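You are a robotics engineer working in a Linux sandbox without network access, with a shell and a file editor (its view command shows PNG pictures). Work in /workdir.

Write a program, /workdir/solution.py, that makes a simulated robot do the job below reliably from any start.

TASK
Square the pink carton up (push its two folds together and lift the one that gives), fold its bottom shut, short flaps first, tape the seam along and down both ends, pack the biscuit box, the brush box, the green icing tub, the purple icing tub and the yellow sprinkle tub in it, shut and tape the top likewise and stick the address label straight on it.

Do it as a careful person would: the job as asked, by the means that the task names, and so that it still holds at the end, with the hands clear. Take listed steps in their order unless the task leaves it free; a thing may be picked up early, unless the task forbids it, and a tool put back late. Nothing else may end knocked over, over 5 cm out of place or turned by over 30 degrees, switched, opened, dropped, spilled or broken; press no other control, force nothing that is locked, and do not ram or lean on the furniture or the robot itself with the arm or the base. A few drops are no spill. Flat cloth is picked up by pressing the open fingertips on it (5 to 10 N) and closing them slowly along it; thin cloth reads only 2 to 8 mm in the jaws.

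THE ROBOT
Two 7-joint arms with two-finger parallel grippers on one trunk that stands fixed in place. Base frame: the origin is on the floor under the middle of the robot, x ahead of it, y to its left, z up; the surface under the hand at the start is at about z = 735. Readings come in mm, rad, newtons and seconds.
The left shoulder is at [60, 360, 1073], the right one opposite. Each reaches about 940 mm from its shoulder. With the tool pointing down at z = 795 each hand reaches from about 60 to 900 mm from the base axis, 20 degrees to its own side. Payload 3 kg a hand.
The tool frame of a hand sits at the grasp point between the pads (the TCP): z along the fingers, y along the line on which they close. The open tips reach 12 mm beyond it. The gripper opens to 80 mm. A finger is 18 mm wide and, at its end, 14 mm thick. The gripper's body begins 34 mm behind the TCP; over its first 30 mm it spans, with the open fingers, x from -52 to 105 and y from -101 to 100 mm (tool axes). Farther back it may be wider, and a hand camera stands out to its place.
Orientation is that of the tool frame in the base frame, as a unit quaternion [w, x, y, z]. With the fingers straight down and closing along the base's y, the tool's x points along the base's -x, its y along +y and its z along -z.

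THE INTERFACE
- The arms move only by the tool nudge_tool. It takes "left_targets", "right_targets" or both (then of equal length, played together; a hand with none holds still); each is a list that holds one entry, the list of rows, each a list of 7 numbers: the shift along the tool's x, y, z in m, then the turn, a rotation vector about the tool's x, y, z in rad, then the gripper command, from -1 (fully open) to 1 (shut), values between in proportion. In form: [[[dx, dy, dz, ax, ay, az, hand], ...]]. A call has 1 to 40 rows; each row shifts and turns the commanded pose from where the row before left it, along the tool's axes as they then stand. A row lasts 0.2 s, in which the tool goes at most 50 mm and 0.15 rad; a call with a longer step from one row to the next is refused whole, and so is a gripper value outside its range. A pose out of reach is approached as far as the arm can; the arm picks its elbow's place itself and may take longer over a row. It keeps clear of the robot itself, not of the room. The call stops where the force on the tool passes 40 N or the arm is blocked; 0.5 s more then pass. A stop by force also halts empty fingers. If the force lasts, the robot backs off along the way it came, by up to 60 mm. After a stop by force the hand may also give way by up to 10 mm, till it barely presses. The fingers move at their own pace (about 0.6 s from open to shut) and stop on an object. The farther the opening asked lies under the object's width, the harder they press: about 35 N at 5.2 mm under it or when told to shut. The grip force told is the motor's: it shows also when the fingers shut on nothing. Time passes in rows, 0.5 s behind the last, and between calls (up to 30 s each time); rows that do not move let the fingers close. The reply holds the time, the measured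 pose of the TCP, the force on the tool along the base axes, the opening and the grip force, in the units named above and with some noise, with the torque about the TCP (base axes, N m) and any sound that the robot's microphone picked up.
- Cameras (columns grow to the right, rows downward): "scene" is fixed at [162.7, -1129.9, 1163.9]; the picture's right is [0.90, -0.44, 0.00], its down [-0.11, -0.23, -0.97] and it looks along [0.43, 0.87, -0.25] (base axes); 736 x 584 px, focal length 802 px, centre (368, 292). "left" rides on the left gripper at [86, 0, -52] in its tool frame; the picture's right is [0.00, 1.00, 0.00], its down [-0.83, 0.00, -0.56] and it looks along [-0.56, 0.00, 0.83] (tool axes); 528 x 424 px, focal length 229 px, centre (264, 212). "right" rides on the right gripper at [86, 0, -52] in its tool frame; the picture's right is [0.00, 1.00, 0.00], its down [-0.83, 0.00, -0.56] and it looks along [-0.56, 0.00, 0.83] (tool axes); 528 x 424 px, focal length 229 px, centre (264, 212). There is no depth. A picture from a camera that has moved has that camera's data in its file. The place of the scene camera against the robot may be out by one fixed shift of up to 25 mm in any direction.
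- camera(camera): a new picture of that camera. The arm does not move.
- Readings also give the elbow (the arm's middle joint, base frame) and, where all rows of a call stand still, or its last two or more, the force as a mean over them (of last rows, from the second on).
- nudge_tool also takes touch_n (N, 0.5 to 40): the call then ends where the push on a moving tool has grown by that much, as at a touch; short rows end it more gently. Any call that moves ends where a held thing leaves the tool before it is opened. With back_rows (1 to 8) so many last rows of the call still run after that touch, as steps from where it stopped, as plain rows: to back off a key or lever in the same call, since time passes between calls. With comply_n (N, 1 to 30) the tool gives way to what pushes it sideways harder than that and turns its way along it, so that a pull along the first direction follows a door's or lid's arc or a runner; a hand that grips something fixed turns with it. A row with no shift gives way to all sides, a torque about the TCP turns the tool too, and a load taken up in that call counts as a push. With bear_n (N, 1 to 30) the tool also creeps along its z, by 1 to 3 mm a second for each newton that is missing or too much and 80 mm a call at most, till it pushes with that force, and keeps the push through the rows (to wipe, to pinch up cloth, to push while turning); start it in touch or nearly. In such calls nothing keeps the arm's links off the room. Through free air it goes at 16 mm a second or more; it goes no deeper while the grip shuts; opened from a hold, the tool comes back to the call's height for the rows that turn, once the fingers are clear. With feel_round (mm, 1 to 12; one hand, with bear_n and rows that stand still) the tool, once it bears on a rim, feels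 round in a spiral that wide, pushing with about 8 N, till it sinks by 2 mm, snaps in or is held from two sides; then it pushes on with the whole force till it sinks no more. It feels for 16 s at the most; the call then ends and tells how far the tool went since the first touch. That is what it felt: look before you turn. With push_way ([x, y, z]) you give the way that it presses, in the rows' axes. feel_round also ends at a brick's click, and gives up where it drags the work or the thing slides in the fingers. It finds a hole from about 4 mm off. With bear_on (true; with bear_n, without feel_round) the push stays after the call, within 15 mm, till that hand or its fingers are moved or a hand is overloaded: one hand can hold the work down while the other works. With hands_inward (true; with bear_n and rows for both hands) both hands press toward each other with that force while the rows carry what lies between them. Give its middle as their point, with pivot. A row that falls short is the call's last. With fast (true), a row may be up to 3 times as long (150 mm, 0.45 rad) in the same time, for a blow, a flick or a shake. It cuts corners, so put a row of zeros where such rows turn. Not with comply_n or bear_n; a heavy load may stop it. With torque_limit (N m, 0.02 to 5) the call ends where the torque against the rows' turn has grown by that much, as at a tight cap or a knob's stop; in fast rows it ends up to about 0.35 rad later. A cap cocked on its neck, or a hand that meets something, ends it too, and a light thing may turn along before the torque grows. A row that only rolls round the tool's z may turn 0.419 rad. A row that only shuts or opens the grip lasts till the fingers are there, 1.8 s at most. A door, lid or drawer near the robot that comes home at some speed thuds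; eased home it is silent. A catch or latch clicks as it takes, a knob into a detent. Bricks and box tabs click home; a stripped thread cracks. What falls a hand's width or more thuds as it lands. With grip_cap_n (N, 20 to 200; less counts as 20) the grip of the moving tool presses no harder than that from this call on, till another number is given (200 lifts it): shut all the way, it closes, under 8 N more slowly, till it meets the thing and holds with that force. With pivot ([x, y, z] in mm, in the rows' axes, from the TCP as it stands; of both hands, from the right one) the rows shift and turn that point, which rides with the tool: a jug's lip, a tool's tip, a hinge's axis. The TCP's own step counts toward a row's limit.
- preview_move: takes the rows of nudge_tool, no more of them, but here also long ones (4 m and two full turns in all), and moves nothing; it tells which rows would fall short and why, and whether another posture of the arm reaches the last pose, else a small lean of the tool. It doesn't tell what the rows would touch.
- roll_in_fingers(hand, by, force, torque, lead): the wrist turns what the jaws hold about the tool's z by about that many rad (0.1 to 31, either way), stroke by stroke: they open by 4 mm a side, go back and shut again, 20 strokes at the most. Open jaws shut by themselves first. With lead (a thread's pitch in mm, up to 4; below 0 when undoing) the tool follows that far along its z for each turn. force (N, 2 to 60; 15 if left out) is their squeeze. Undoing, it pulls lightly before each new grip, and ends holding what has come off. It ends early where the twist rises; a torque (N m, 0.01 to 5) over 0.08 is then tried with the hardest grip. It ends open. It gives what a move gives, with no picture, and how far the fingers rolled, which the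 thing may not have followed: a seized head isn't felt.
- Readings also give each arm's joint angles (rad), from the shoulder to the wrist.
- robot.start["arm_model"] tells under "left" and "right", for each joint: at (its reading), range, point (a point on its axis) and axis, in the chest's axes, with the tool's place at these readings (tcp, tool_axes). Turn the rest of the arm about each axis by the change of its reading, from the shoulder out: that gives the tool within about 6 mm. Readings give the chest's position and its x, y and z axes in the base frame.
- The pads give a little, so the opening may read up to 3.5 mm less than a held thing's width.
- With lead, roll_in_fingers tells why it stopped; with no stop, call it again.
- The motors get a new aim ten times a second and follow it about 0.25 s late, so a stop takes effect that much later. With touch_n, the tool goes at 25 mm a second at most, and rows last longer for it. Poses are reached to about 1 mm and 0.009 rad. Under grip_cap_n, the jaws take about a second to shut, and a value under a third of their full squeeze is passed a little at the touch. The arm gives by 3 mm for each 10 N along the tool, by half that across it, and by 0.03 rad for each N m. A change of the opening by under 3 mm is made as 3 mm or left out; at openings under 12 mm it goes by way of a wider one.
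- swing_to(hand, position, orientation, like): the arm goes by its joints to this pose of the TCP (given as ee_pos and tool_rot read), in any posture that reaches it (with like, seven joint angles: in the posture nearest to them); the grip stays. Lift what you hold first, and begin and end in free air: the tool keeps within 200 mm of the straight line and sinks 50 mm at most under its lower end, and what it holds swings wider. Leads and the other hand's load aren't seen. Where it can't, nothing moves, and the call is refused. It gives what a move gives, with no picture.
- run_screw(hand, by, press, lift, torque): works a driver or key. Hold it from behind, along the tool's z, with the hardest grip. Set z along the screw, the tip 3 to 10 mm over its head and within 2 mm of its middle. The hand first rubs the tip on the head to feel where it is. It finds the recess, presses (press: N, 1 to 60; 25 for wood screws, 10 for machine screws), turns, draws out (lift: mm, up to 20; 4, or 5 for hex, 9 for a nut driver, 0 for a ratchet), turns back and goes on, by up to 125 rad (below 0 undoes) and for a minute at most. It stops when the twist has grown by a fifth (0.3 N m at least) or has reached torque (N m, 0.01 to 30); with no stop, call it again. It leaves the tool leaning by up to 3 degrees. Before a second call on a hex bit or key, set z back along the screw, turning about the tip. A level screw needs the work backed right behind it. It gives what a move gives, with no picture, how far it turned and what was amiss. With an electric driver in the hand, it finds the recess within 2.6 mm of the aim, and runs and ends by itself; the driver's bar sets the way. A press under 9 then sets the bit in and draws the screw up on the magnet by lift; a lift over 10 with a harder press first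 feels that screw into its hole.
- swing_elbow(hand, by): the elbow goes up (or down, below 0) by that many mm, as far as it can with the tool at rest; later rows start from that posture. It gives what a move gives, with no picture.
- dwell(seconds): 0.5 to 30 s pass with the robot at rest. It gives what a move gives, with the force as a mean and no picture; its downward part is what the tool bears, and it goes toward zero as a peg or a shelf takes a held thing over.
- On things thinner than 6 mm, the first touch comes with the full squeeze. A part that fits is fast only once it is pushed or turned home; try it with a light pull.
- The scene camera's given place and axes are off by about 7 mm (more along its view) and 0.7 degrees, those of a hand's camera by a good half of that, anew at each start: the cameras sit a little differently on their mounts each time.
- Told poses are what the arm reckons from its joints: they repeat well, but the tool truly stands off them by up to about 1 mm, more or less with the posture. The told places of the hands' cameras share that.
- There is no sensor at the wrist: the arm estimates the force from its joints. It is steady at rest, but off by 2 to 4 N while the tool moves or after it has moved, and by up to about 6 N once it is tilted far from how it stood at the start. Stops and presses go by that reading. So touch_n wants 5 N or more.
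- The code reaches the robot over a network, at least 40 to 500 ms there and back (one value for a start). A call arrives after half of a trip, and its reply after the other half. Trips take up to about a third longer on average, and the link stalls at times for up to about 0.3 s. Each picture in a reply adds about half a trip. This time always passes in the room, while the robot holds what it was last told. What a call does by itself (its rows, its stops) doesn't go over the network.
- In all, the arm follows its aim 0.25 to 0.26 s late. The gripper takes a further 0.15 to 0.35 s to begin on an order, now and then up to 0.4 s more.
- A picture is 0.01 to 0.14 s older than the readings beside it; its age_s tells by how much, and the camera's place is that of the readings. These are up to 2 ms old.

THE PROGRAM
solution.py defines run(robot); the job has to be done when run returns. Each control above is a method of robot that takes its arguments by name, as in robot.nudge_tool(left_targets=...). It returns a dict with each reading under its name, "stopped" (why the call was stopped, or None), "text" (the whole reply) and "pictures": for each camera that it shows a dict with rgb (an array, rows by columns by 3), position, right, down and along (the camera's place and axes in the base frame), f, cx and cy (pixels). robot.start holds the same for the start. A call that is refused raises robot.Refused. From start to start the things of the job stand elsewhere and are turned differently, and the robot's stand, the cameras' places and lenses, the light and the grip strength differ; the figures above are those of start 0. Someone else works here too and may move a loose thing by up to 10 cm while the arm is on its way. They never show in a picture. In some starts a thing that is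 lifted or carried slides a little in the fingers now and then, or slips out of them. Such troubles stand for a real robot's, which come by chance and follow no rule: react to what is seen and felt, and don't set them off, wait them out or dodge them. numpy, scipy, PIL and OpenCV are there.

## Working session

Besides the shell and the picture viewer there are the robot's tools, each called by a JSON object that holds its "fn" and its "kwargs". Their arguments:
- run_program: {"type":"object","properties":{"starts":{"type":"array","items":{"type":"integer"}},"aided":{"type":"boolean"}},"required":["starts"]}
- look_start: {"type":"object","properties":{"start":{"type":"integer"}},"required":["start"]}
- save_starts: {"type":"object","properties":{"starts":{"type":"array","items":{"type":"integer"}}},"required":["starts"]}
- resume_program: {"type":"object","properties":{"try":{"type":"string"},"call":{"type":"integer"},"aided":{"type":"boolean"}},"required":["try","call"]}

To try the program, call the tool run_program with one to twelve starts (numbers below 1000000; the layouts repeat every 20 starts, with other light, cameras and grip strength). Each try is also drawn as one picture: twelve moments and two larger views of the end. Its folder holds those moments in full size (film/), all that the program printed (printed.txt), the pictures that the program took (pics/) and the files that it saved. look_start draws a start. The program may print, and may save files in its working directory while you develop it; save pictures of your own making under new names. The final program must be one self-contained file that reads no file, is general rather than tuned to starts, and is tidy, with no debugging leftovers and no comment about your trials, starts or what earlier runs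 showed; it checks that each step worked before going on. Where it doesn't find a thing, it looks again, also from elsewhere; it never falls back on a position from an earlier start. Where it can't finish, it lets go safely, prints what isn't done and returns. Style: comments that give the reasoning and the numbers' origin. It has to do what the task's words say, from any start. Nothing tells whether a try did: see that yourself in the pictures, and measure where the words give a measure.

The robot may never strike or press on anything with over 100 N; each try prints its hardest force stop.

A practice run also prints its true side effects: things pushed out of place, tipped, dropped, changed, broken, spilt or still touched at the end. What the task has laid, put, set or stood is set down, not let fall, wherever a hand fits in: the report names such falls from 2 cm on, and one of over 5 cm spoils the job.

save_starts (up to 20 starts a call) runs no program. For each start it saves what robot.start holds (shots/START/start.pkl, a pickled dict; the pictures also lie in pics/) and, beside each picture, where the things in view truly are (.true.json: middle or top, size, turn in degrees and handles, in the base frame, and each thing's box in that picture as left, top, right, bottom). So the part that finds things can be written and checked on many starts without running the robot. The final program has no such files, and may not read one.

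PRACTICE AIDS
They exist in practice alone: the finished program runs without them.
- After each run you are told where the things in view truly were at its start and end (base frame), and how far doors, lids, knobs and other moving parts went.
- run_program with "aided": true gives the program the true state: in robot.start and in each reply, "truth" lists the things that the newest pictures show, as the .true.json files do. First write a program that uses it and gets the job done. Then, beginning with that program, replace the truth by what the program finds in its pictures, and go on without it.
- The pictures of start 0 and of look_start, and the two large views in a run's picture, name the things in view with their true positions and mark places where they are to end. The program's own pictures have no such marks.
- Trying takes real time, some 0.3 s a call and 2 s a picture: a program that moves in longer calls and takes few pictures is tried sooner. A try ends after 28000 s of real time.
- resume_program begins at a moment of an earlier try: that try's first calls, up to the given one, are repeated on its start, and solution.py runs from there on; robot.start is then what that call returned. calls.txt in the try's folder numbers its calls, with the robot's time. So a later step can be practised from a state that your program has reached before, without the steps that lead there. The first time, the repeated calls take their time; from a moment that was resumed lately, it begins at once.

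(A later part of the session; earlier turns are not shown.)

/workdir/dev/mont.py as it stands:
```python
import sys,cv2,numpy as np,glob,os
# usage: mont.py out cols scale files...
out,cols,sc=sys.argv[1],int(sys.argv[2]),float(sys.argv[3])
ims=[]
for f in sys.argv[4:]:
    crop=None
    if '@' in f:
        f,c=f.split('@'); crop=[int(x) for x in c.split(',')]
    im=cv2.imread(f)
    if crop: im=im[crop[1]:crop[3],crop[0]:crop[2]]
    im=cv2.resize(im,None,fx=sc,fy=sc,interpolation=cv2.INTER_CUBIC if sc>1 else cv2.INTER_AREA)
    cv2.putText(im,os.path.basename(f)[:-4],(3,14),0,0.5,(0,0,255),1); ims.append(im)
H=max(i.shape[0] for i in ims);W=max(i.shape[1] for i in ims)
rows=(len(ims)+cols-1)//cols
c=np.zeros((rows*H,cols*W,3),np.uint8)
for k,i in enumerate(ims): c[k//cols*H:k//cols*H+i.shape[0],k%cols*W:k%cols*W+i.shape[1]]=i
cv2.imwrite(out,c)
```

```bash
cd /workdir; cat src/c_things.py src/d_truth.py src/f_flaps.py src/g_carry.py
```

```text
# ---------------------------------------------------------------- the things' shapes

TABLE = 735                      # height of the work top
LENGTH, WIDTH, WALL = 210, 150, 101      # the carton between its creases
FLAP, CARD = 75, 3
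END = LENGTH / 2 + CARD          # from the carton's middle to the outside of an end wall
TIP = 12.4                       # a fingertip's reach beyond the TCP; it is 18 wide


class Box:
    """The standing carton.

    `rim` is the middle between the upper long creases, `s` points along the seam to the left and `f`
    across it, away from the robot. `skew` is how far the end walls are turned from square, and `flaps`
    tells how far each upper flap is folded in (0 upright, 90 shut), by the way it lies from the middle.
    """

    def __init__(self, x, y, yaw, upright, skew=0.0, flaps=None):
        self.upright, self.skew, self.flaps = upright, skew, flaps or {}
        self.rim = vec(x, y, TABLE + WALL + (CARD if upright else FLAP + 0.5))
        self.yaw = wrap(yaw - 90, 180) + 90
        self.s = vec(cosd(self.yaw), sind(self.yaw), 0)
        self.f = np.cross(self.s, Z)
        self.top = self.rim + CARD * Z


def tip_pose(point, R, edge):
    """The pose that puts a fingertip's edge (+1: the one on the camera's side) on a point."""
    return point - R @ vec(9 * edge, 0, TIP), R


def leaning(out, lean):
    """Fingers down, the hand leaning by this much toward `out`, with its camera on that side."""
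    return frame(-Z * cosd(lean) - out * sind(lean), out)


def see_box(b, *cams):
    T = peek(b, *cams); c = T['pink carton']; a = vec(cosd(c['yaw']), sind(c['yaw']), 0)
    th = [T[n]['now'] for n in T if n.endswith(('left wall', 'right wall'))] + [180 - T[n]['now'] for n in T if n.endswith('back wall')]
    up = c['centre'][2] < 820
    n = np.cross(Z, a) * (-1 if up else 1)
    C = vec(*c['centre']) + n * (1.5 + 75 * sind(th[0])) + a * 75 * cosd(th[0])
    box = Box(C[0], C[1], c['yaw'], up, th[0] - 90)
    for name, t in T.items():
        if name.endswith('top flap' if up else 'bottom flap'):
            d = vec(*t['pivot']) - box.rim
            k = ('left' if d @ box.s > 0 else 'right') if abs(d @ box.s) > 50 else ('far' if d @ box.f > 0 else 'near')
            box.flaps[k] = t['now']
    debug('box', box.rim, box.yaw, 'tilt', c['tilt'], 'z', c['centre'][2], flaps(T))
    return box


def see_gun(b):
    g = peek(b).get('red tape gun') or {'yaw': 9, 'handles': [[452, -381, 764]]}
    return vec(*g['handles'][0]), rot(Z, g['yaw'])


def see_clutter(b):
    T = peek(b, 'scene', 'left', 'right')
    for name, t in T.items():
        if name.endswith(('tub', 'box', 'gun')):
            b.blocks[name] = (*t['centre'][:2], t['yaw'], t['size'][0] / 2, t['size'][1] / 2, t['foot_top_z'][1])
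        if name == 'address label':
            b.blocks['feeder'] = (t['centre'][0] - 14 * sind(t['yaw']), t['centre'][1] + 14 * cosd(t['yaw']), t['yaw'], 60, 71, 810)
    debug(b.blocks)


# ---------------------------------------------------------------- folding flaps

def on_flap(crease, out, angle, radius, lean, edge=-1, off=0):
    """A fingertip's edge on a flap that is folded in by `angle`, `radius` from its crease and `off` above it."""
    point = crease - out * (radius * sind(angle) - off * cosd(angle)) + Z * (radius * cosd(angle) + off * sind(angle))
    return tip_pose(point, leaning(out, lean), edge)


def from_above(hand, way, rise, out=np.zeros(3)):
    """The way with two poses put before it: one to swing to, clear of the other hand, and one right above it."""
    aside = Y * (60 if hand == 'left' else -60)
    return [shifted(way[0], Z * rise + out + aside), shifted(way[0], Z * rise), *way]


def long_sides(box):
    """Each hand takes the long flap that faces its own side."""
    out = box.f if box.f[1] >= -0.05 else -box.f
    return ('left', out), ('right', -out)


def run_ways(b, ways_for, jaws):
    """Brings the hands above the carton, looks at it once more, and returns the ways for it as it stands then."""
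    b.ready(ways_for(see_box(b)), jaws)
    return ways_for(see_box(b))


def splay_long(b):
    def ways_for(box):
        return {hand: from_above(hand, [on_flap(box.rim + out * WIDTH / 2, out, -a, 60, 12, 1)
                                        for a in (-8, *range(10, 91, 10))], 60, 50 * out)
                for hand, out in long_sides(box)}

    ways = run_ways(b, ways_for, 0)
    b.go(part(ways, 1, 3), step=15)
    b.go(part(ways, 3), step=8)
    b.go({hand: [*way[:5:-1], shifted(way[6], 130 * Z)] for hand, way in ways.items()}, step=15)


def fold_short(b):
    def ways_for(box):
        ways = {}
        for hand, out in (('left', box.s), ('right', -box.s)):
            crease = box.rim + out * LENGTH / 2 - 3.5 * Z
            way = [tip_pose(crease + 14 * out + 70 * Z, leaning(out, 12), -1)]
            way += [on_flap(crease, out, a, r, 12, -1, 1) for a, r in ((0, 70), (15, 69), (30, 67), (45, 64), (60, 61), (77, 58))]
            way += [on_flap(crease, out, a, r, lean, 1) for a, r, lean in
                    ((90, 40, 12), (105, 39, 10), (120, 39, 7), (132, 39, 4), (142, 40, 2), (151, 40, 0), (159, 39.5, 0))]
            ways[hand] = from_above(hand, way, 60)
        return ways

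    ways = run_ways(b, ways_for, 50)
    b.go(part(ways, 1, 3), step=15)
    b.go(part(ways, 3), step=6)
    b.dwell(8)
    b.go({hand: [*way[14:8:-1], shifted(way[9], 120 * Z)] for hand, way in ways.items()}, step=10)


def fold_long(b):
    def ways_for(box):
        ways = {}
        for hand, out in long_sides(box):
            crease, R = box.rim + out * WIDTH / 2, leaning(out, 0)
            way = [tip_pose(crease + 70 * out + 40 * Z, R, -1)]
            way += [tip_pose(crease - out * (FLAP * sind(a) - 3) + Z * (FLAP * cosd(a) - 12 - (a + 45) / 8), R, -1)
                    for a in (-45, -30, -15, 0)]
            way += [on_flap(crease, out, a, r, lean, -1, 2) for a, r, lean in
                    ((10, 56, 2), (20, 54, 5), (35, 50, 9), (50, 46, 13), (65, 42, 16), (74, 40, 16))]
            ways[hand] = from_above(hand, way + [on_flap(crease, out, 92, 25, 18, 1, 2)], 110)
        return ways

    ways = run_ways(b, ways_for, 80)
    b.go(part(ways, 1, 3), step=15)
    b.go(part(ways, 3), step=5)
    b.dwell(8)
    b.go({hand: [*way[12:9:-1], shifted(way[10], 120 * Z)] for hand, way in ways.items()}, step=10)


# ---------------------------------------------------------------- moving the standing carton

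def footprint(box):
    """Balls along the foot of the carton's walls."""
    corners = [box.rim * vec(1, 1, 0) + (TABLE + 15) * Z + END * i * box.s + 78 * j * box.f
               for i, j in ((1, 1), (1, -1), (-1, -1), (-1, 1), (1, 1))]
    return np.array([[*(p + (q - p) * k), 0] for p, q in zip(corners, corners[1:]) for k in np.arange(0, 1, 0.1)])


def pinch(box, rise, skew):
    """Each hand on an upright short flap, 45 mm to either side of the seam so that the two pass each other."""
    R = rot(Z, box.yaw - 90 + skew) @ DOWN
    return [(box.rim + side * (LENGTH + CARD) / 2 * box.s + side * 45 * R[:, 0] + (FLAP - 22 + rise) * Z, R) for side in (1, -1)]


def set_at(b, goal):
    """Takes the open carton by its short flaps, squares it and stands it at the goal."""
    def ways_for(box):
        over = [shifted(pose, side * 70 * Y) for pose, side in zip(pinch(box, 90, box.skew), (1, -1))]
        moments = [over, pinch(box, 90, box.skew), pinch(box, 0, box.skew), pinch(box, 5, box.skew)]
        for k in (0.25, 0.5, 0.75, 1):
            x, y, _ = box.rim + (goal.rim - box.rim) * k
            moments.append(pinch(Box(x, y, box.yaw + (goal.yaw - box.yaw) * k, box.upright), 5, box.skew * (1 - k)))
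        return paired(moments + [pinch(goal, 0, 0), pinch(goal, 90, 0)])

    ways = run_ways(b, ways_for, 40)
    b.go(part(ways, 1, 2))
    b.go(part(ways, 2, 3), step=10); st(b)
    b.go(part(ways, 2, 3), jaws=0, still=5); st(b); see_box(b)
    b.go(part(ways, 3, 9), step=10, turn=0.06, still=2); st(b); see_box(b)
    b.go(part(ways, 8, 9), jaws=40, still=5)
    b.go(part(ways, 9), step=15); see_box(b)


def clasp(middle, roll, yaw, pitch, gap):
    """Both hands with their fingertips flat on the end walls, `gap` off them; at roll 0 the cameras are up.

    Only the tips' flat ends have grip on card, so the hands stay within 10 degrees of the walls' normal.
    """
    s = vec(cosd(yaw), sind(yaw), 0)
    poses = []
    for out in (s, -s):
        up = rot(s, roll) @ Z
        R = frame(-out * cosd(pitch) - up * sind(pitch), up)
        poses.append((middle + out * (END + gap + 9 * sind(abs(pitch))) - R[:, 2] * TIP, R))
    return poses


def turn_ways(box, goal, depth, way_round=1):
    """`depth` is the hands' distance from the taped face."""
    start, end = box.top - depth * Z, goal.rim * vec(1, 1, 0) + (TABLE + depth + 1) * Z
    high = [p * vec(1, 1, 0) + 965 * Z for p in (start, end)]
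    roll = 180 * way_round
    moments = [clasp(start + 190 * Z, roll, box.yaw, -25, 50)] + [clasp(start, roll, box.yaw, -7, gap) for gap in (14, -5)]
    moments += [clasp(start + 15 * Z, roll, box.yaw, -7, -5), clasp(high[0], roll, box.yaw, -7, -5)]
    moments += [clasp(high[0] + (high[1] - high[0]) * k, roll * (1 - k), box.yaw + (goal.yaw - box.yaw) * k, 14 * k - 7, -5)
                for k in np.linspace(0.1, 1, 10)]
    moments += [clasp(end + rise * Z, 0, goal.yaw, 7, gap) for rise, gap in ((12, -5), (0, -5), (0, 14))]
    return paired(moments + [clasp(end + 230 * Z, 0, goal.yaw, 25, 50)])


def turn_over(b, goal):
    box = see_box(b)
    for way_round in (1, -1):
        ways = turn_ways(box, goal, 75, way_round)
        debug(way_round, b.options(ways)[:1], [gap_to_blocks(hand_balls(ways[h]), b.blocks.values()) for h in HANDS])
    way_round = max((1, -1), key=lambda k: b.options(turn_ways(box, goal, 75, k))[0][0])
    ways = run_ways(b, lambda box: turn_ways(box, goal, 75, way_round), 80)
    b.go(part(ways, 0, 2), step=20)
    b.go(part(ways, 2, 3), step=3, still=2); st(b)
    b.go(part(ways, 3, 4), step=4, still=2); st(b); see_box(b)
    b.go(part(ways, 4, 5), step=15)
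    b.go(part(ways, 5, 15), step=15, turn=0.1, still=2); st(b); debug(peek(b).get('pink carton'))
    b.go(part(ways, 15, 16), step=15)
    b.go(part(ways, 16, 17), step=3, still=2); st(b); debug(peek(b).get('pink carton'))
    b.go(part(ways, 17, 18), step=3)
    b.go(part(ways, 18), step=20); see_box(b)
```

```bash
cd /workdir; cat src/h_tape.py src/z_dev.py dev/e20.py dev/b.sh dev/last.sh dev/pic.sh
```

```text
# ---------------------------------------------------------------- the tape gun
# Its axes: origin in the middle of the handle, x toward the roller, y toward the blade's side.

GUN_GRIP, GUN_ROLLER, ROLLER_RADIUS = vec(50, 0, 0), vec(235.7, -30.1, 0), 13
GUN_TO_TOOL = rot(Y, -23) @ DOWN
GUN_BALLS = np.array([[-45, 0, 0, 22], [-5, 0, 0, 22], [133, 27, 0, 58], [215, -15, 0, 40]], float)


def gun_way(origin, axes):
    pose = origin + axes @ GUN_GRIP, axes @ GUN_TO_TOOL
    return [shifted(pose, Z * rise) for rise in (250, 120, 30, 0, 250)]


def take_gun(b):
    way = gun_way(*see_gun(b))
    b.ready({'right': way}, 50)
    b.move('right', *way[1:3])
    b.move('right', way[3], step=5)
    b.jaws('right', 0); st(b, 'gripped')
    b.arms['right'].load = np.c_[(GUN_BALLS[:, :3] - GUN_GRIP) @ GUN_TO_TOOL, GUN_BALLS[:, 3]]
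    b.shift('right', 20 * Z, step=4)
    b.move('right', way[4], step=20)
    return way


def put_gun(b, way):
    b.ready({'right': way})
    b.move('right', *way[1:3], step=20)
    b.move('right', shifted(way[3], 3 * Z), step=3, still=2); st(b, 'down')
    b.jaws('right', 50)
    b.arms['right'].load = np.zeros((0, 4))
    b.move('right', way[1], step=10)
    b.move('right', way[0])


class Stroke:
    """One strip of tape: up the right end wall, along the seam and down the left end wall."""

    def __init__(self, b, box):
        self.b, self.box = b, box

    def pose(self, along, up, lean):
        """The hand's pose with the roller's middle at this place from the top's middle; the handle leads by `lean`."""
        s = self.box.s
        x, y = -s * sind(lean) - Z * cosd(lean), Z * sind(lean) - s * cosd(lean)
        axes = np.column_stack([x, y, np.cross(x, y)])
        return self.box.top + s * along + Z * up + axes @ (GUN_GRIP - GUN_ROLLER), axes @ GUN_TO_TOOL

    def go(self, *places, **how):
        self.place = np.array(places[-1], float)
        r = self.b.move('right', *[self.pose(*p) for p in places], **how)
        b = self.b; p, R = b.pose('right'); ro = p + R @ GUN_TO_TOOL.T @ (GUN_ROLLER - GUN_GRIP) - self.box.top
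        debug('  cmd', vec(*self.place), 'is', vec(ro @ self.box.s, ro[2], ro @ self.box.f), 'tq %.2f' % self.twist(), 'F', b.get('right', 'contact_force'), 'w', b.get('right', 'grip_width'), 'L', b.get('left', 'contact_force'), dict(b.heard))
        return r

    def twist(self):
        return self.b.get('right', 'torque') @ self.box.f

    def press(self, way, step, most):
        """Presses the roller on by steps along `way` (along, up) till tape is heard to come off the roll."""
        self.b.heard.clear()
        for _ in range(int(most / step)):
            self.go(self.place + step * vec(*way, 0), step=step, still=2)
            if self.b.heard['rip']:
                return True
        return False


def tape(b):
    box = see_box(b); k = Stroke(b, box); s, f = box.s, box.f
    NEAR, TOP, FAR = 0, 10, 72
    plan_r = [k.pose(*p) for p in ((-170, 130, 0), (-150, -45, NEAR), (-118, -45, NEAR), (-118, 20, NEAR), (-95, 20, TOP), (10, 13, TOP), (100, 13, TOP), (98, 15, FAR), (125, 0, FAR), (115, -45, FAR), (120, -78, 40), (150, -60, 45), (150, 45, 35))]
    b.ready({'left': [(vec(580, 420, 1200), DOWN)]}, 80)
    b.ready({'right': plan_r}, alone=True)
    seam = box.top + 82 * s - 7 * Z
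    hold = [tip_pose(seam + Z * z, leaning(s, lean), 1) for z, lean in ((180, 10), (90, 10), (60, 10), (2, 10), (0, 30), (0, 58))]
    b.ready({'left': hold + hold[-1:] * 5, 'right': plan_r[:1] * 6 + plan_r[1:6]}, stay=('right',))
    b.move('left', *hold[1:3]); b.move('left', hold[3], step=4, still=2); st(b)
    b.move('left', *hold[4:], turn=0.08); b.jaws('left', 56); st(b)
    k.box = box = see_box(b)
    k.go((-150, -50, NEAR), step=20)
    k.go((-124, -50, NEAR), step=5, still=3)
    k.press((1, 0), 3, 21)
    for up in (-40, -30, -20, -10):
        k.go((k.place[0] + 1.5, up, NEAR), step=3, still=2)
    k.go((-126, -8, NEAR), (-124, 20, NEAR), (-100, 20, TOP), step=4, turn=0.08, still=3)
    k.press((0, -1), 1.5, 12)
    level = k.place[1] - 1
    for al in (-70, -40, 10): k.go((al, level, TOP), step=5, still=3)
    see_box(b)
    b.shift('left', 30 * Z + 20 * s, step=5)
    b.shift('left', 100 * Z + 150 * s + 100 * X, step=30)
    b.ready({'left': [(vec(580, 420, 1200), DOWN)]})
    for al in (50, 104): k.go((al, level, TOP), step=5, still=3)
    k.go((100, 18, TOP), (98, 20, FAR), step=4, turn=0.07, still=3)
    k.box = box = see_box(b); s, f = box.s, box.f
    press = tip_pose(box.top + 62 * f - 10 * s - 10 * Z, leaning(f * cosd(20) + s * sind(20), 20), 1)
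    hold = [shifted(press, 110 * Z + 40 * f), shifted(press, 25 * Z), press]
    b.ready({'left': hold + [press] * 4, 'right': plan_r[7:8] * 3 + plan_r[8:12]}, 80, stay=('right',))
    b.move('left', hold[1], step=15); b.move('left', press, step=3, still=2); st(b)
    k.box = box = see_box(b)
    k.go((118, 18, FAR), (128, 4, FAR), (128, -9, FAR), step=3, still=3)
    k.press((-1, 0), 2, 18)
    wall = k.place[0]
    for up in (-18, -28, -38, -48): k.go((k.place[0] - 1.5, up, FAR), step=3, still=3)
    b.heard.clear()
    k.go((wall + 4, -48, FAR), (wall + 4, -80, 52), step=3, turn=0.05, still=3)
    for lean in (48, 45, 42, 39, 36):
        k.go((wall + 2, -80, lean), step=2, turn=0.04, still=3)
        if b.heard['snap']: break
    k.go((150, -60, 45), step=3, still=3); see_box(b)
    b.move('left', hold[0], step=15); b.ready({'left': [(vec(580, 420, 1200), DOWN)]})
    k.go((150, 45, 35), (100, 80, 25), (-190, 130, 0), step=20)


# ---- development only
import json
np.set_printoptions(precision=1, suppress=True, linewidth=200)
_LOG = open('log.txt', 'w')
def debug(*a):
    _LOG.write(' '.join(str(x) for x in a) + '\n'); _LOG.flush()
print = debug
_call, _init = Bot.call, Bot.__init__
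def _dev_init(self, robot):
    if 'arm_model' not in robot.start: robot.start['arm_model'] = MODEL
    robot.start.setdefault('chest position', [0, 0, 1073.0])
    _init(self, robot); self.truth = {t['name']: t for t in robot.start.get('truth') or []}; self.n = 0
def _dev_call(self, control, **kw):
    try: rep = _call(self, control, **kw)
    except Trouble as e:
        debug('   >>', e); raise
    self.n += 1
    for t in rep.get('truth') or []: self.truth[t['name']] = t
    for l in rep['text'].split('\n'):
        if not any(l.startswith(k) for k in ('t:', 'left_', 'right_', 'chest', 'left joints', 'right joints', 'taken', 'hardest press', 'stops so far')): debug('   >>', l[:300])
    return rep
Bot.call, Bot.__init__ = _dev_call, _dev_init
def st(b, tag=''):
    f = lambda h: f"{h[0].upper()}{b.get(h,'ee_pos')} F{b.get(h,'contact_force')} w{b.get(h,'grip_width')} g{b.get(h,'grip_force'):.0f}"
    debug(f"{tag} #{b.n} t={b.reading['t']} {f('left')} | {f('right')}")
def peek(b, *cams):
    b.truth = {}
    for c in cams or ('scene',): b.call('camera', camera=c)
    return b.truth
def flaps(T):
    return ' '.join(f"{''.join(w[0] for w in n.split()[2:])}={t['now']:.1f}" for n, t in sorted(T.items()) if 'now' in t and n.startswith('pink'))
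MODEL = {'left': {'at': [0.07435, -0.25045, 0.085, 2.34852, 0.0274, 1.04423, 0.14923], 'range': [[-2.86234, 2.86234], [-1.72788, 1.72788], [-2.86234, 2.86234], [0.10472, 3.03687], [-2.86234, 2.86234], [-0.57596, 3.12414], [-3.64774, 2.07694]], 'point': [[60.0, 360.0, 0.0], [60.0, 360.0, 0.0], [-18.1, 365.8, 306.1], [60.8, 352.9, 326.5], [429.9, 297.2, 204.3], [429.9, 297.2, 204.3], [516.8, 284.4, 97.2]], 'axis': [[0.0, 0.0, -1.0], [0.0743, 0.9972, 0.0], [0.2472, -0.0184, -0.9688], [0.156, 0.9875, 0.021], [-0.8548, 0.1243, 0.5038], [0.1424, 0.9898, -0.0027], [0.0018, 0.0024, 1.0]], 'slides': [False, False, False, False, False, False, False], 'tcp': [516.6, 284.2, -2.8], 'tool_axes': [[-1.0, -0.0063, 0.0019], [-0.0063, 1.0, -0.0024], [-0.0018, -0.0024, -1.0]]}, 'right': {'at': [0.35744, 0.18919, 0.06912, 2.05844, -0.01676, 0.89396, 0.43651], 'range': [[-2.86234, 2.86234], [-1.72788, 1.72788], [-2.86234, 2.86234], [0.10472, 3.03687], [-2.86234, 2.86234], [-0.57596, 3.12414], [-3.64774, 2.07694]], 'point': [[60.0, -360.0, 0.0], [60.0, -360.0, 0.0], [115.7, -339.2, 310.4], [189.4, -305.6, 294.9], [508.3, -158.7, 118.9], [508.3, -158.7, 118.9], [588.1, -121.5, 12.0]], 'axis': [[0.0, 0.0, 1.0], [-0.3499, 0.9368, 0.0], [0.1761, 0.0658, 0.9822], [-0.4125, 0.9109, 0.013], [0.7071, 0.3292, -0.6258], [-0.4221, 0.9066, -0.0001], [0.0006, 0.0002, -1.0]], 'slides': [False, False, False, False, False, False, False], 'tcp': [588.2, -121.5, -88.0], 'tool_axes': [[-1.0, 0.0008, -0.0006], [0.0008, 1.0, 0.0002], [0.0006, 0.0002, -1.0]]}}
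CAM_P = vec(86, 0, -52)
CAM_AX = np.column_stack([vec(0, 1, 0), unit([-0.8265, 0, -0.563]), unit([-0.563, 0, 0.8265])])
def cam_pose(eye, target, right):
    al = unit(np.asarray(target, float) - eye); r = unit(np.asarray(right, float) - al * np.dot(right, al))
    R = np.column_stack([r, np.cross(al, r), al]) @ CAM_AX.T
    return np.asarray(eye, float) - R @ CAM_P, R
def far_pic(b):
    box = see_box(b)
    b.ready({'left': [cam_pose(box.top + box.s * 300 + Z * 100, box.top + box.s * 100 - Z * 30, -box.f)]}); peek(b, 'left')
def run(robot):
    b = Bot(robot); see_clutter(b)
    set_at(b, Box(490, -40, 90, False))
    splay_long(b); fold_short(b); fold_long(b); b.home()
    way = take_gun(b); tape(b); put_gun(b, way); b.home(); far_pic(b); b.home()
    turn_over(b, Box(490, -40, 90, True)); b.home(); see_box(b)
#!/bin/bash
# b.sh experiment [eyes]
cd /workdir; cat src/a_base.py src/b_arm.py src/c_things.py src/${2:-d_truth}.py src/[e-y]_*.py src/z_dev.py dev/$1.py > solution.py; python3 -m pyflakes solution.py 2>/dev/null | grep undefined; python3 -m py_compile solution.py
#!/bin/bash
d=$(ls -d /workdir/runs/*/ | tail -1); echo $d; cut -c1-${1:-260} $d/log.txt
#!/bin/bash
# pic.sh n cols scale [cam]
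cd /workdir; d=$(ls -d runs/*/ | tail -1); python3 dev/mont.py v/m.png $2 $3 $(ls ${d}pics/*${4:-scene}.png | tail -$1 | sed "s/$/$5/")
```

```bash
cd /workdir; dev/last.sh 230; ls runs/050_start4 runs/050_start4/*/
```

```text
/workdir/runs/050_start4/
{'biscuit box': (765.0, 119.0, -30.0, 52.5, 26.0, 769.0), 'brush box': (735.0, -85.0, -105.0, 70.0, 17.0, 755.0), 'green icing tub': (747.0, -213.0, -69.0, 24.0, 24.0, 771.0), 'purple icing tub': (537.0, 416.0, -84.0, 24.0, 24.0, 
box [454.1 -10.2 911.5] 75.0 tilt 90 z 861.0 bbf=0.0 bw=89.5 fbf=0.0 lbf=0.0 lw=90.5 rbf=-0.0 rw=90.5
ready left 0.53 [-0.02, -0.4, 0.46, 2.49, 0.21, 1.02, 0.04]
ready right 0.53 [0.03, -0.31, 0.33, 2.44, 0.12, 1.01, 0.54]
box [454.1 -10.2 911.5] 75.0 tilt 90 z 861.0 bbf=0.0 bw=89.5 fbf=0.0 lbf=0.0 lw=90.5 rbf=-0.0 rtf=-0.0 rw=90.5
 #10 t=67.3 L[438.  104.5 964.6] F[-0.3  0.2  1.2] w40.0 g0 | R[ 470.2 -123.4  964.7] F[ 1.4 -0.8  1.8] w40.0 g0
 #11 t=69.8 L[438.3 104.8 964.6] F[-0.1  0.5  0.7] w3.1 g24 | R[ 470.2 -123.6  964.8] F[ 1.5 -1.6  1.7] w3.1 g24
box [453.   -9.4 911.5] 75.0 tilt 90 z 861.0 bbf=0.0 bw=89.7 fbf=0.0 lbf=0.6 ltf=0.0 lw=90.3 rbf=0.1 rw=90.3
 #13 t=73.1 L[444.9  67.  964.5] F[-1.3  1.2 -0.3] w3.1 g24 | R[ 534.7 -146.2  964.7] F[ 0.5 -1.2  0.5] w3.1 g24
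box [488.5 -40.3 911.5] 90.0 tilt 90 z 861.0 bbf=0.0 bw=90.2 fbf=0.0 lbf=0.7 ltf=0.0 lw=89.8 rbf=0.0 rw=89.8
box [488.5 -38.2 911.5] 91.0 tilt 90 z 861.0 bbf=0.0 bw=90.4 fbf=0.0 lbf=0.8 ltf=0.0 lw=89.6 rbf=0.1 rw=89.6
box [488.5 -38.2 911.5] 91.0 tilt 90 z 861.0 bbf=0.0 bw=90.4 fbf=0.0 lbf=0.8 ltf=0.0 lw=89.6 rbf=0.1 rw=89.6
ready left 0.15 [-0.43, 1.04, 1.5, 1.5, -0.86, 1.64, -2.07]
ready right 0.15 [0.68, -0.47, 0.04, 2.66, -0.16, 0.79, 0.81]
box [488.5 -38.2 911.5] 91.0 tilt 90 z 861.0 bbf=0.0 bw=90.4 fbf=0.0 ftf=-0.1 lbf=0.8 lw=89.6 rbf=0.1 rw=89.6
box [487.5 -38.9 911.5] 92.0 tilt 90 z 861.0 bbf=-45.4 btf=0.7 bw=92.0 fbf=-45.0 lbf=0.8 lw=88.0 rbf=0.1 rw=88.0
ready left 0.36 [-0.25, -0.3, 0.63, 2.41, 0.46, 0.94, -1.44]
ready right 0.36 [0.29, -0.28, -0.06, 2.45, 0.23, 0.94, -1.51]
box [487.5 -38.9 911.5] 92.0 tilt 90 z 861.0 bbf=-45.4 bw=92.0 fbf=-45.0 lbf=0.8 ltf=0.0 lw=88.0 rbf=0.1 rw=88.0
box [485.5 -40.  911.5] 93.0 tilt 90 z 861.0 bbf=-45.3 bw=92.3 fbf=-45.0 lbf=91.6 ltf=0.0 lw=87.7 rbf=91.9 rw=87.7
ready left -0.12 [-0.43, 0.95, 1.46, 1.5, -0.94, 1.52, -2.08]
ready right -0.12 [0.94, -0.56, -0.18, 2.6, -0.11, 1.1, 0.79]
box [485.5 -40.  911.5] 93.0 tilt 90 z 861.0 bbf=-45.3 bw=92.3 fbf=-45.0 ftf=0.8 lbf=91.6 lw=87.7 rbf=91.9 rw=87.7
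ready left 0.71 [0.07, -0.42, 0.06, 2.33, 0.03, 1.24, 0.12]
ready right 0.71 [0.24, -0.42, -0.09, 2.33, -0.04, 1.24, 0.18]
ready right 0.23 [-0.12, -0.38, 0.11, 2.77, 0.3, 0.37, -0.43]
gripped #51 t=175.8 L[ 479.9  300.2 1140. ] F[ 0.6  0.6 -1.2] w79.5 g0 | R[ 500.  -373.7  764.8] F[2.9 2.1 4.9] w22.1 g24
box [484.5 -38.4 911.5] 93.0 tilt 90 z 861.0 bbf=46.8 fbf=49.0 lbf=91.6 lw=87.4 rbf=91.8 rtf=-0.0 rw=87.4
ready left 0.10 [-0.02, -0.12, -0.09, 1.88, -0.01, 1.39, -0.11]
   >> swing_to refused: it found no way there; nothing moved
ready right 0.28 [0.05, -0.71, 0.04, 2.68, -1.33, 0.02, -1.78]
ready left 0.32 [0.57, -0.13, 0.04, 2.17, 0.17, 1.0, -0.99]
 #59 t=194.8 L[482.4  36.5 929.4] F[-0.4 -0.5 12.3] w78.1 g0 | R[ 494.8 -238.8 1230.3] F[ 1.4  1.1 -2.4] w21.8 g24
 #61 t=199.9 L[480.1  48.4 928.3] F[-1.4  0.1 17.4] w55.4 g0 | R[ 494.7 -238.8 1230.4] F[ 1.6 -1.5 -4.4] w21.8 g24
box [483.5 -38.3 911.5] 93.0 tilt 90 z 861.0 bbf=90.3 bw=92.5 fbf=90.4 lbf=91.6 ltf=0.0 lw=87.5 rbf=91.8
  cmd [-150.  -50.    0.] is [-148.8  -49.9   -1. ] tq 0.03 F [ 1.6 -0.8 -4.3] w 21.8 L [-2.5 -0.3 15.8] {}
  cmd [-124.  -50.    0.] is [-123.7  -50.    -0.8] tq 0.10 F [ 1.5 -1.6 -2.6] w 21.8 L [-1.8 -1.  16.5] {}
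  cmd [-121.  -50.    0.] is [-123.3  -50.6   -0.8] tq -0.29 F [ 0.4 -3.8 -2. ] w 22.1 L [-1.8 -0.9 16.5] {}
  cmd [-118.  -50.    0.] is [-122.3  -50.6   -1.4] tq -0.53 F [ 1.4 -4.6 -1.8] w 22.1 L [-1.7 -1.3 16.4] {}
  cmd [-115.  -50.    0.] is [-119.6  -50.7   -1.4] tq -0.65 F [ 1.1 -4.3 -1.9] w 22.1 L [-1.8 -1.2 16.6] {}
  cmd [-112.  -50.    0.] is [-116.9  -50.7   -0.9] tq -0.58 F [ 0.5 -6.3 -3.2] w 22.4 L [-1.7 -0.9 16.5] {}
  cmd [-109.  -50.    0.] is [-114.3  -51.    -1.1] tq -0.58 F [ 2.  -5.7 -1.8] w 22.7 L [-1.6 -1.  16.8] {}
  cmd [-106.  -50.    0.] is [-111.6  -51.4   -1.1] tq -0.63 F [ 2.  -5.6 -3.4] w 23.0 L [-1.9 -1.  16.9] {}
  cmd [-103.  -50.    0.] is [-108.9  -50.9   -0.5] tq -0.73 F [ 1.9 -4.3 -4.1] w 23.2 L [-1.7 -1.1 17.1] {}
  cmd [-101.5  -40.     0. ] is [-106.3  -41.5   -1.7] tq -0.65 F [ 1.7 -3.7 -3.3] w 23.2 L [-1.8 -1.3 18.9] {}
  cmd [-100.  -30.    0.] is [-104.7  -31.3   -2.4] tq -0.67 F [ 0.3 -4.9 -5.2] w 23.2 L [-1.6 -0.8 19.5] {}
  cmd [-98.5 -20.    0. ] is [-102.7  -20.8   -1.9] tq -0.50 F [-0.1 -6.7 -4.1] w 23.2 L [-1.7 -0.5 20. ] {}
  cmd [-97. -10.   0.] is [-101.6  -11.    -1.3] tq -0.56 F [ 1.4 -6.  -3.6] w 23.2 L [-1.8  0.2 20.6] {}
  cmd [-100.   20.   10.] is [-96.4  20.4  -2. ] tq 0.22 F [ 1.4 -1.5 -2.9] w 22.1 L [-0.4 -0.1 18.3] {}
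  cmd [-100.    18.5   10. ] is [-96.9  19.   -2.1] tq 0.17 F [ 0.2 -0.7 -3.2] w 22.1 L [-0.6  0.  18.3] {}
  cmd [-100.   17.   10.] is [-97.   17.6  -2.1] tq 0.17 F [ 0.1 -0.1 -3.6] w 22.1 L [-0.5  0.1 18.4] {}
  cmd [-100.    15.5   10. ] is [-96.9  15.8  -2.3] tq 0.17 F [ 0.1 -0.5 -3.8] w 21.8 L [-0.5  0.  18.3] {}
  cmd [-100.   14.   10.] is [-97.5  14.1  -2.4] tq 0.19 F [ 0.1 -1.1 -3.2] w 21.8 L [-0.5  0.2 18.1] {}
  cmd [-100.    12.5   10. ] is [-97.6  12.9  -2.6] tq 0.20 F [ 0.4 -1.5 -1.6] w 21.8 L [-0.5  0.  18.2] {}
  cmd [-100.   11.   10.] is [-97.8  12.7  -2.6] tq 0.20 F [ 0.6 -1.6  3.8] w 21.8 L [-0.5  0.1 18.1] {}
  cmd [-100.     9.5   10. ] is [-97.4  12.8  -2.5] tq 0.18 F [ 0.7 -1.7  6.9] w 21.8 L [-0.5 -0.1 18.2] {}
  cmd [-100.    8.   10.] is [-97.7  12.6  -2.5] tq 0.09 F [-0.1 -0.2 10.4] w 21.8 L [-0.5  0.1 17.9] {}
  cmd [-70.   7.  10.] is [-71.1  12.4  -1.2] tq -0.12 F [ 0.8 -4.  13.5] w 22.1 L [-0.6  0.1 17.7] {}
  cmd [-40.   7.  10.] is [-40.4  12.4  -1. ] tq -0.07 F [ 0.8 -2.8 12.6] w 22.1 L [-0.7  0.2 17.5] {}
  cmd [10.  7. 10.] is [ 9.6 12.4 -0.9] tq -0.10 F [ 0.3 -1.9 10. ] w 22.1 L [-0.8  0.1 17.6] {}
box [483.5 -38.4 911.5] 93.0 tilt 90 z 861.0 bbf=90.3 bw=92.6 fbf=90.4 lbf=91.6 ltf=0.0 lw=87.4 rbf=91.8
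ready left 0.10 [-0.11, -0.12, -0.0, 1.88, -0.0, 1.39, -0.11]
  cmd [50.  7. 10.] is [49.1 12.3 -2.2] tq -0.34 F [ 0.4 -2.5 11.5] w 22.1 L [ 0.2  0.  -0.9] {}
  cmd [104.   7.  10.] is [106.9  12.6  -0.5] tq 0.23 F [ 1.3 -1.6 11.8] w 22.1 L [-0.1 -0.6 -1.2] {}
  cmd [98. 20. 72.] is [99.5 19.4 -0.2] tq 0.08 F [ 1.2 -2.2 -0.8] w 22.1 L [-1.1  1.4 -0.8] {}
box [484.5 -38.4 911.5] 93.0 tilt 90 z 861.0 bbf=53.2 bw=92.6 fbf=84.7 lbf=91.6 ltf=0.0 lw=87.4 rbf=91.7
ready left 0.07 [0.28, 0.54, 0.38, 1.45, 0.11, 1.37, -2.14]
 #100 t=284.3 L[545.6 -47.4 928.1] F[-2.2 -0.9 18.8] w79.5 g0 | R[ 469.   227.6 1021. ] F[ 1.5 -1.4 -1.7] w22.1 g24
box [490.5 -37.4 911.5] 93.0 tilt 90 z 861.0 bbf=90.4 bw=92.6 fbf=84.0 lbf=91.6 lw=87.4 rbf=91.7 rw=87.4
  cmd [128.  -9.  72.] is [129.6  -9.    0.1] tq 0.56 F [ 0.5 -1.  -3.1] w 21.8 L [-2.  -0.8 18.9] {}
  cmd [126.  -9.  72.] is [127.4  -9.4  -0.4] tq 0.61 F [ 0.1 -1.3 -1.9] w 21.8 L [-1.7 -1.  19. ] {}
  cmd [124.  -9.  72.] is [125.5  -8.8  -0.2] tq 0.50 F [ 1.5  0.1 -3.6] w 21.8 L [-1.9 -1.2 18.9] {}
  cmd [122.  -9.  72.] is [123.6  -9.3   0.1] tq 0.54 F [-0.8  0.2 -3.5] w 21.8 L [-1.8 -1.2 18.6] {}
  cmd [120.  -9.  72.] is [121.5  -9.   -0.4] tq 0.50 F [ 0.3 -0.1 -5.6] w 21.8 L [-1.8 -1.2 18.8] {}
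  cmd [118.  -9.  72.] is [119.5  -8.9  -0.4] tq 0.52 F [-0.5 -0.7 -4.9] w 21.8 L [-1.8 -1.3 18.9] {}
  cmd [116.  -9.  72.] is [119.  -10.4  -0.4] tq 0.84 F [ 1.3  2.7 -2.9] w 22.1 L [-1.7 -1.5 18.9] {}
  cmd [114.  -9.  72.] is [117.4  -9.9  -1. ] tq 0.93 F [ 0.6  1.7 -5. ] w 22.1 L [-1.8 -1.5 18.7] {}
  cmd [112.  -9.  72.] is [115.6 -10.2  -0.7] tq 0.88 F [ 1.6  2.5 -4.1] w 22.1 L [-1.5 -1.6 18.9] {}
  cmd [110.  -9.  72.] is [112.8 -10.7  -1.2] tq 0.90 F [ 0.3  4.2 -3.3] w 22.1 L [-1.9 -1.5 18.8] {}
  cmd [108.5 -18.   72. ] is [111.5 -18.5  -1.4] tq 0.81 F [-0.8  3.  -3.1] w 22.1 L [-1.4 -1.7 18.7] {}
  cmd [107. -28.  72.] is [110.7 -29.2  -1.6] tq 0.80 F [ 0.   3.3 -2.3] w 22.1 L [-1.5 -1.9 18.6] {}
  cmd [105.5 -38.   72. ] is [109.7 -38.9  -1.6] tq 0.87 F [-1.1  4.2 -2.5] w 22.1 L [-1.4 -2.  18.4] {}
  cmd [104. -48.  72.] is [108.9 -49.5  -2.2] tq 0.82 F [ 0.2  4.2 -3. ] w 22.4 L [-1.3 -2.1 18.6] {}
  cmd [114. -80.  52.] is [116.3 -79.8  -1.4] tq 0.33 F [ 0.2  0.1 -3.1] w 22.4 L [-1.8 -1.8 18.7] {}
  cmd [112. -80.  48.] is [113.7 -79.3  -0.7] tq 0.34 F [ 0.5 -0.2 -3.1] w 22.4 L [-1.6 -1.7 18.7] {}
  cmd [112. -80.  45.] is [114.7 -80.2  -1.3] tq 0.42 F [ 1.7 -0.9 -2.2] w 22.4 L [-1.7 -1.6 18.9] {}
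  cmd [112. -80.  42.] is [117.6 -80.1  -1.9] tq 0.59 F [ 1.3  5.  -1.4] w 22.4 L [-1.6 -2.1 18.8] {}
  cmd [112. -80.  39.] is [120.9 -80.5  -3.6] tq 0.69 F [ 0.3 10.4 -3.6] w 22.4 L [-0.6 -5.6 17.5] {}
  cmd [112. -80.  36.] is [121.9 -80.8  -4. ] tq 0.75 F [ 0.3 11.8 -2.4] w 22.4 L [-0.6 -8.6 15.1] {}
  cmd [150. -60.  45.] is [152.6 -59.9  -2. ] tq 0.43 F [-0.6 -1.  -3. ] w 22.4 L [-0.4 -5.9 16.2] {}
box [491.9 -50.2 911.5] 95.0 tilt 90 z 862.0 bbf=90.4 bw=87.6 fbf=52.8 lbf=91.5 lw=92.4 rbf=91.7 rw=92.4
ready left 0.10 [-0.03, -0.12, -0.08, 1.88, -0.01, 1.39, -0.11]
  cmd [-190.  130.    0.] is [-189.8  128.9    0. ] tq 0.08 F [ 0.6  0.  -2.8] w 22.1 L [ 0.2  0.9 -1. ] {}
ready right 0.24 [-0.18, -0.38, 0.17, 2.76, 0.35, 0.38, -0.46]
down #129 t=355.2 L[ 580.2  419.9 1200.1] F[ 0.3 -0.2 -0.9] w79.5 g0 | R[ 503.2 -371.9  766.6] F[ 0.7 -1.7 -2.6] w22.1 g24
ready left 0.71 [0.1, -0.42, 0.04, 2.33, 0.02, 1.24, 0.13]
ready right 0.71 [-0.01, -0.42, 0.13, 2.32, 0.06, 1.24, 0.09]
box [492.5 -39.1 911.5] 94.0 tilt 90 z 861.0 bbf=53.3 bw=92.6 fbf=52.8 lbf=91.5 lw=87.4 rbf=91.7 rw=87.4
ready left 0.43 [0.02, 0.32, -0.16, 2.5, 1.53, 1.66, 0.32]
ready left 0.71 [0.01, -0.42, 0.11, 2.32, 0.05, 1.24, 0.1]
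box [492.5 -39.1 911.5] 94.0 tilt 90 z 861.0 bbf=53.3 bw=92.6 fbf=52.8 lbf=91.5 lw=87.4 rbf=91.7 rtf=-0.0 rw=87.4
1 [(np.float64(-8.357166251931291), {'left': array([ 2.1, -1. , -1.7,  2.1, -2.9, -0.6,  1.5]), 'right': array([-1.6,  1.2,  1.6,  2.5, -0.1,  0.7, -1.4])})] [np.float64(6.9894166741378285), np.float64(-10.320399462329618)]
-1 [(np.float64(0.47679552113887613), {'left': array([ 0.2, -0.2, -0. ,  2.6,  1.4,  1.1, -2.3]), 'right': array([ 0.1, -0.1, -0.1,  2.4,  1.2,  1.3, -2.3])})] [np.float64(6.9894166741378285), np.float64(-10.320399462329618)]
box [492.5 -39.1 911.5] 94.0 tilt 90 z 861.0 bbf=53.3 bw=92.6 fbf=52.8 lbf=91.5 lw=87.4 rbf=91.7 rtf=-0.0 rw=87.4
ready left 0.48 [0.24, -0.17, -0.04, 2.56, 1.44, 1.07, -2.29]
ready right 0.48 [0.05, -0.06, -0.1, 2.42, 1.18, 1.34, -2.34]
box [492.5 -39.1 911.5] 94.0 tilt 90 z 861.0 bbf=53.3 bw=92.6 fbf=52.8 lbf=91.5 ltf=0.0 lw=87.4 rbf=91.7 rtf=-0.0 rw=87.4
 #146 t=388.7 L[485.4  81.8 840.2] F[-4.6 14.   2.1] w79.5 g0 | R[ 501.3 -161.3  840.5] F[  4.8 -12.2   1.5] w80.1 g0
 #147 t=390.6 L[485.5  82.  854.6] F[-2.3 11.9 -1.4] w79.5 g0 | R[ 501.1 -161.3  855.2] F[  2.9 -11.9  -0.2] w80.1 g0
box [493.3 -39.2 911.5] 95.0 tilt 90 z 876.0 btf=1.2 bw=90.7 ftf=-0.6 lbf=91.5 ltf=0.0 lw=89.3 rbf=91.7 rtf=-0.0 rw=89.3
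 #151 t=402.8 L[492.2  80.5 964.9] F[-0.3 12.5 -2.1] w79.5 g0 | R[ 490.1 -163.1  965.2] F[  4.1 -11.9   0.1] w80.1 g0
{'name': 'pink carton', 'centre': [566.0, -41.0, 939.0], 'size': [210.0, 101.0, 4.0], 'yaw': -91.0, 'tilt': 89, 'foot_top_z': [887.0, 990.0]}
 #154 t=407.6 L[491.5  80.  813.4] F[-2.5 13.5  8. ] w79.5 g0 | R[ 489.8 -163.7  812.4] F[  1.1 -14.1   3.9] w80.1 g0
{'name': 'pink carton', 'centre': [566.0, -41.0, 787.0], 'size': [210.0, 101.0, 4.0], 'yaw': -91.0, 'tilt': 90, 'foot_top_z': [737.0, 838.0]}
box [646.3 -48.1 911.5] 88.0 tilt 90 z 825.0 btf=1.2 bw=92.6 ftf=-0.6 lbf=89.2 ltf=0.0 lw=87.4 rbf=89.3 rtf=-0.0 rw=87.4
ready left 0.71 [0.12, -0.42, 0.02, 2.33, 0.01, 1.24, 0.14]
ready right 0.71 [0.11, -0.42, 0.03, 2.33, 0.01, 1.24, 0.13]
box [646.3 -48.1 911.5] 88.0 tilt 90 z 825.0 btf=1.2 bw=92.6 ftf=-0.6 ltf=0.0 lw=87.4 rbf=89.3 rtf=-0.0 rw=87.4
runs/050_start4:
calls.txt
film
film.png
log.txt
pics
printed.txt
solution.py

runs/050_start4/film/:
00_54s.png
01_64s.png
02_84s.png
03_105s.png
04_128s.png
05_156s.png
06_200s.png
07_248s.png
08_300s.png
09_366s.png
10_408s.png
11_419s.png

runs/050_start4/pics/:
034_scene.json
034_scene.png
035_left.json
035_left.png
036_right.json
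036_right.png
037_scene.json
037_scene.png
042_scene.json
042_scene.png
047_scene.json
047_scene.png
049_scene.json
049_scene.png
052_scene.json
052_scene.png
053_scene.json
053_scene.png
058_scene.json
058_scene.png
063_scene.json
063_scene.png
068_scene.json
068_scene.png
075_scene.json
075_scene.png
080_scene.json
080_scene.png
090_scene.json
090_scene.png
099_scene.json
099_scene.png
109_scene.json
109_scene.png
138_scene.json
138_scene.png
147_scene.json
147_scene.png
152_scene.json
152_scene.png
176_scene.json
176_scene.png
189_scene.json
189_scene.png
191_left.json
191_left.png
193_scene.json
193_scene.png
194_scene.json
194_scene.png
198_scene.json
198_scene.png
202_scene.json
202_scene.png
206_scene.json
206_scene.png
209_scene.json
209_scene.png
212_scene.json
212_scene.png
215_scene.json
215_scene.png
```

```bash
cd /workdir; python3 dev/mont.py v/m.png 3 0.8 runs/050_start4/pics/{090,099,109,138,147,152}_scene.png; grep -n "heard" -r runs/046_start4/log.txt | head; diff <(sed -n '/def call/,/return reply/p' runs/046_start4/solution.py) <(sed -n '/def call/,/return reply/p' solution.py)
```

```text
48:   >> heard: rip
58:   >> heard: snap, rip
62:   >> heard: rip
64:   >> heard: rip
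66:   >> heard: rip, rip
70:   >> heard: rip
72:   >> heard: rip, rip
74:   >> heard: rip
82:   >> heard: rip
84:   >> heard: rip
```

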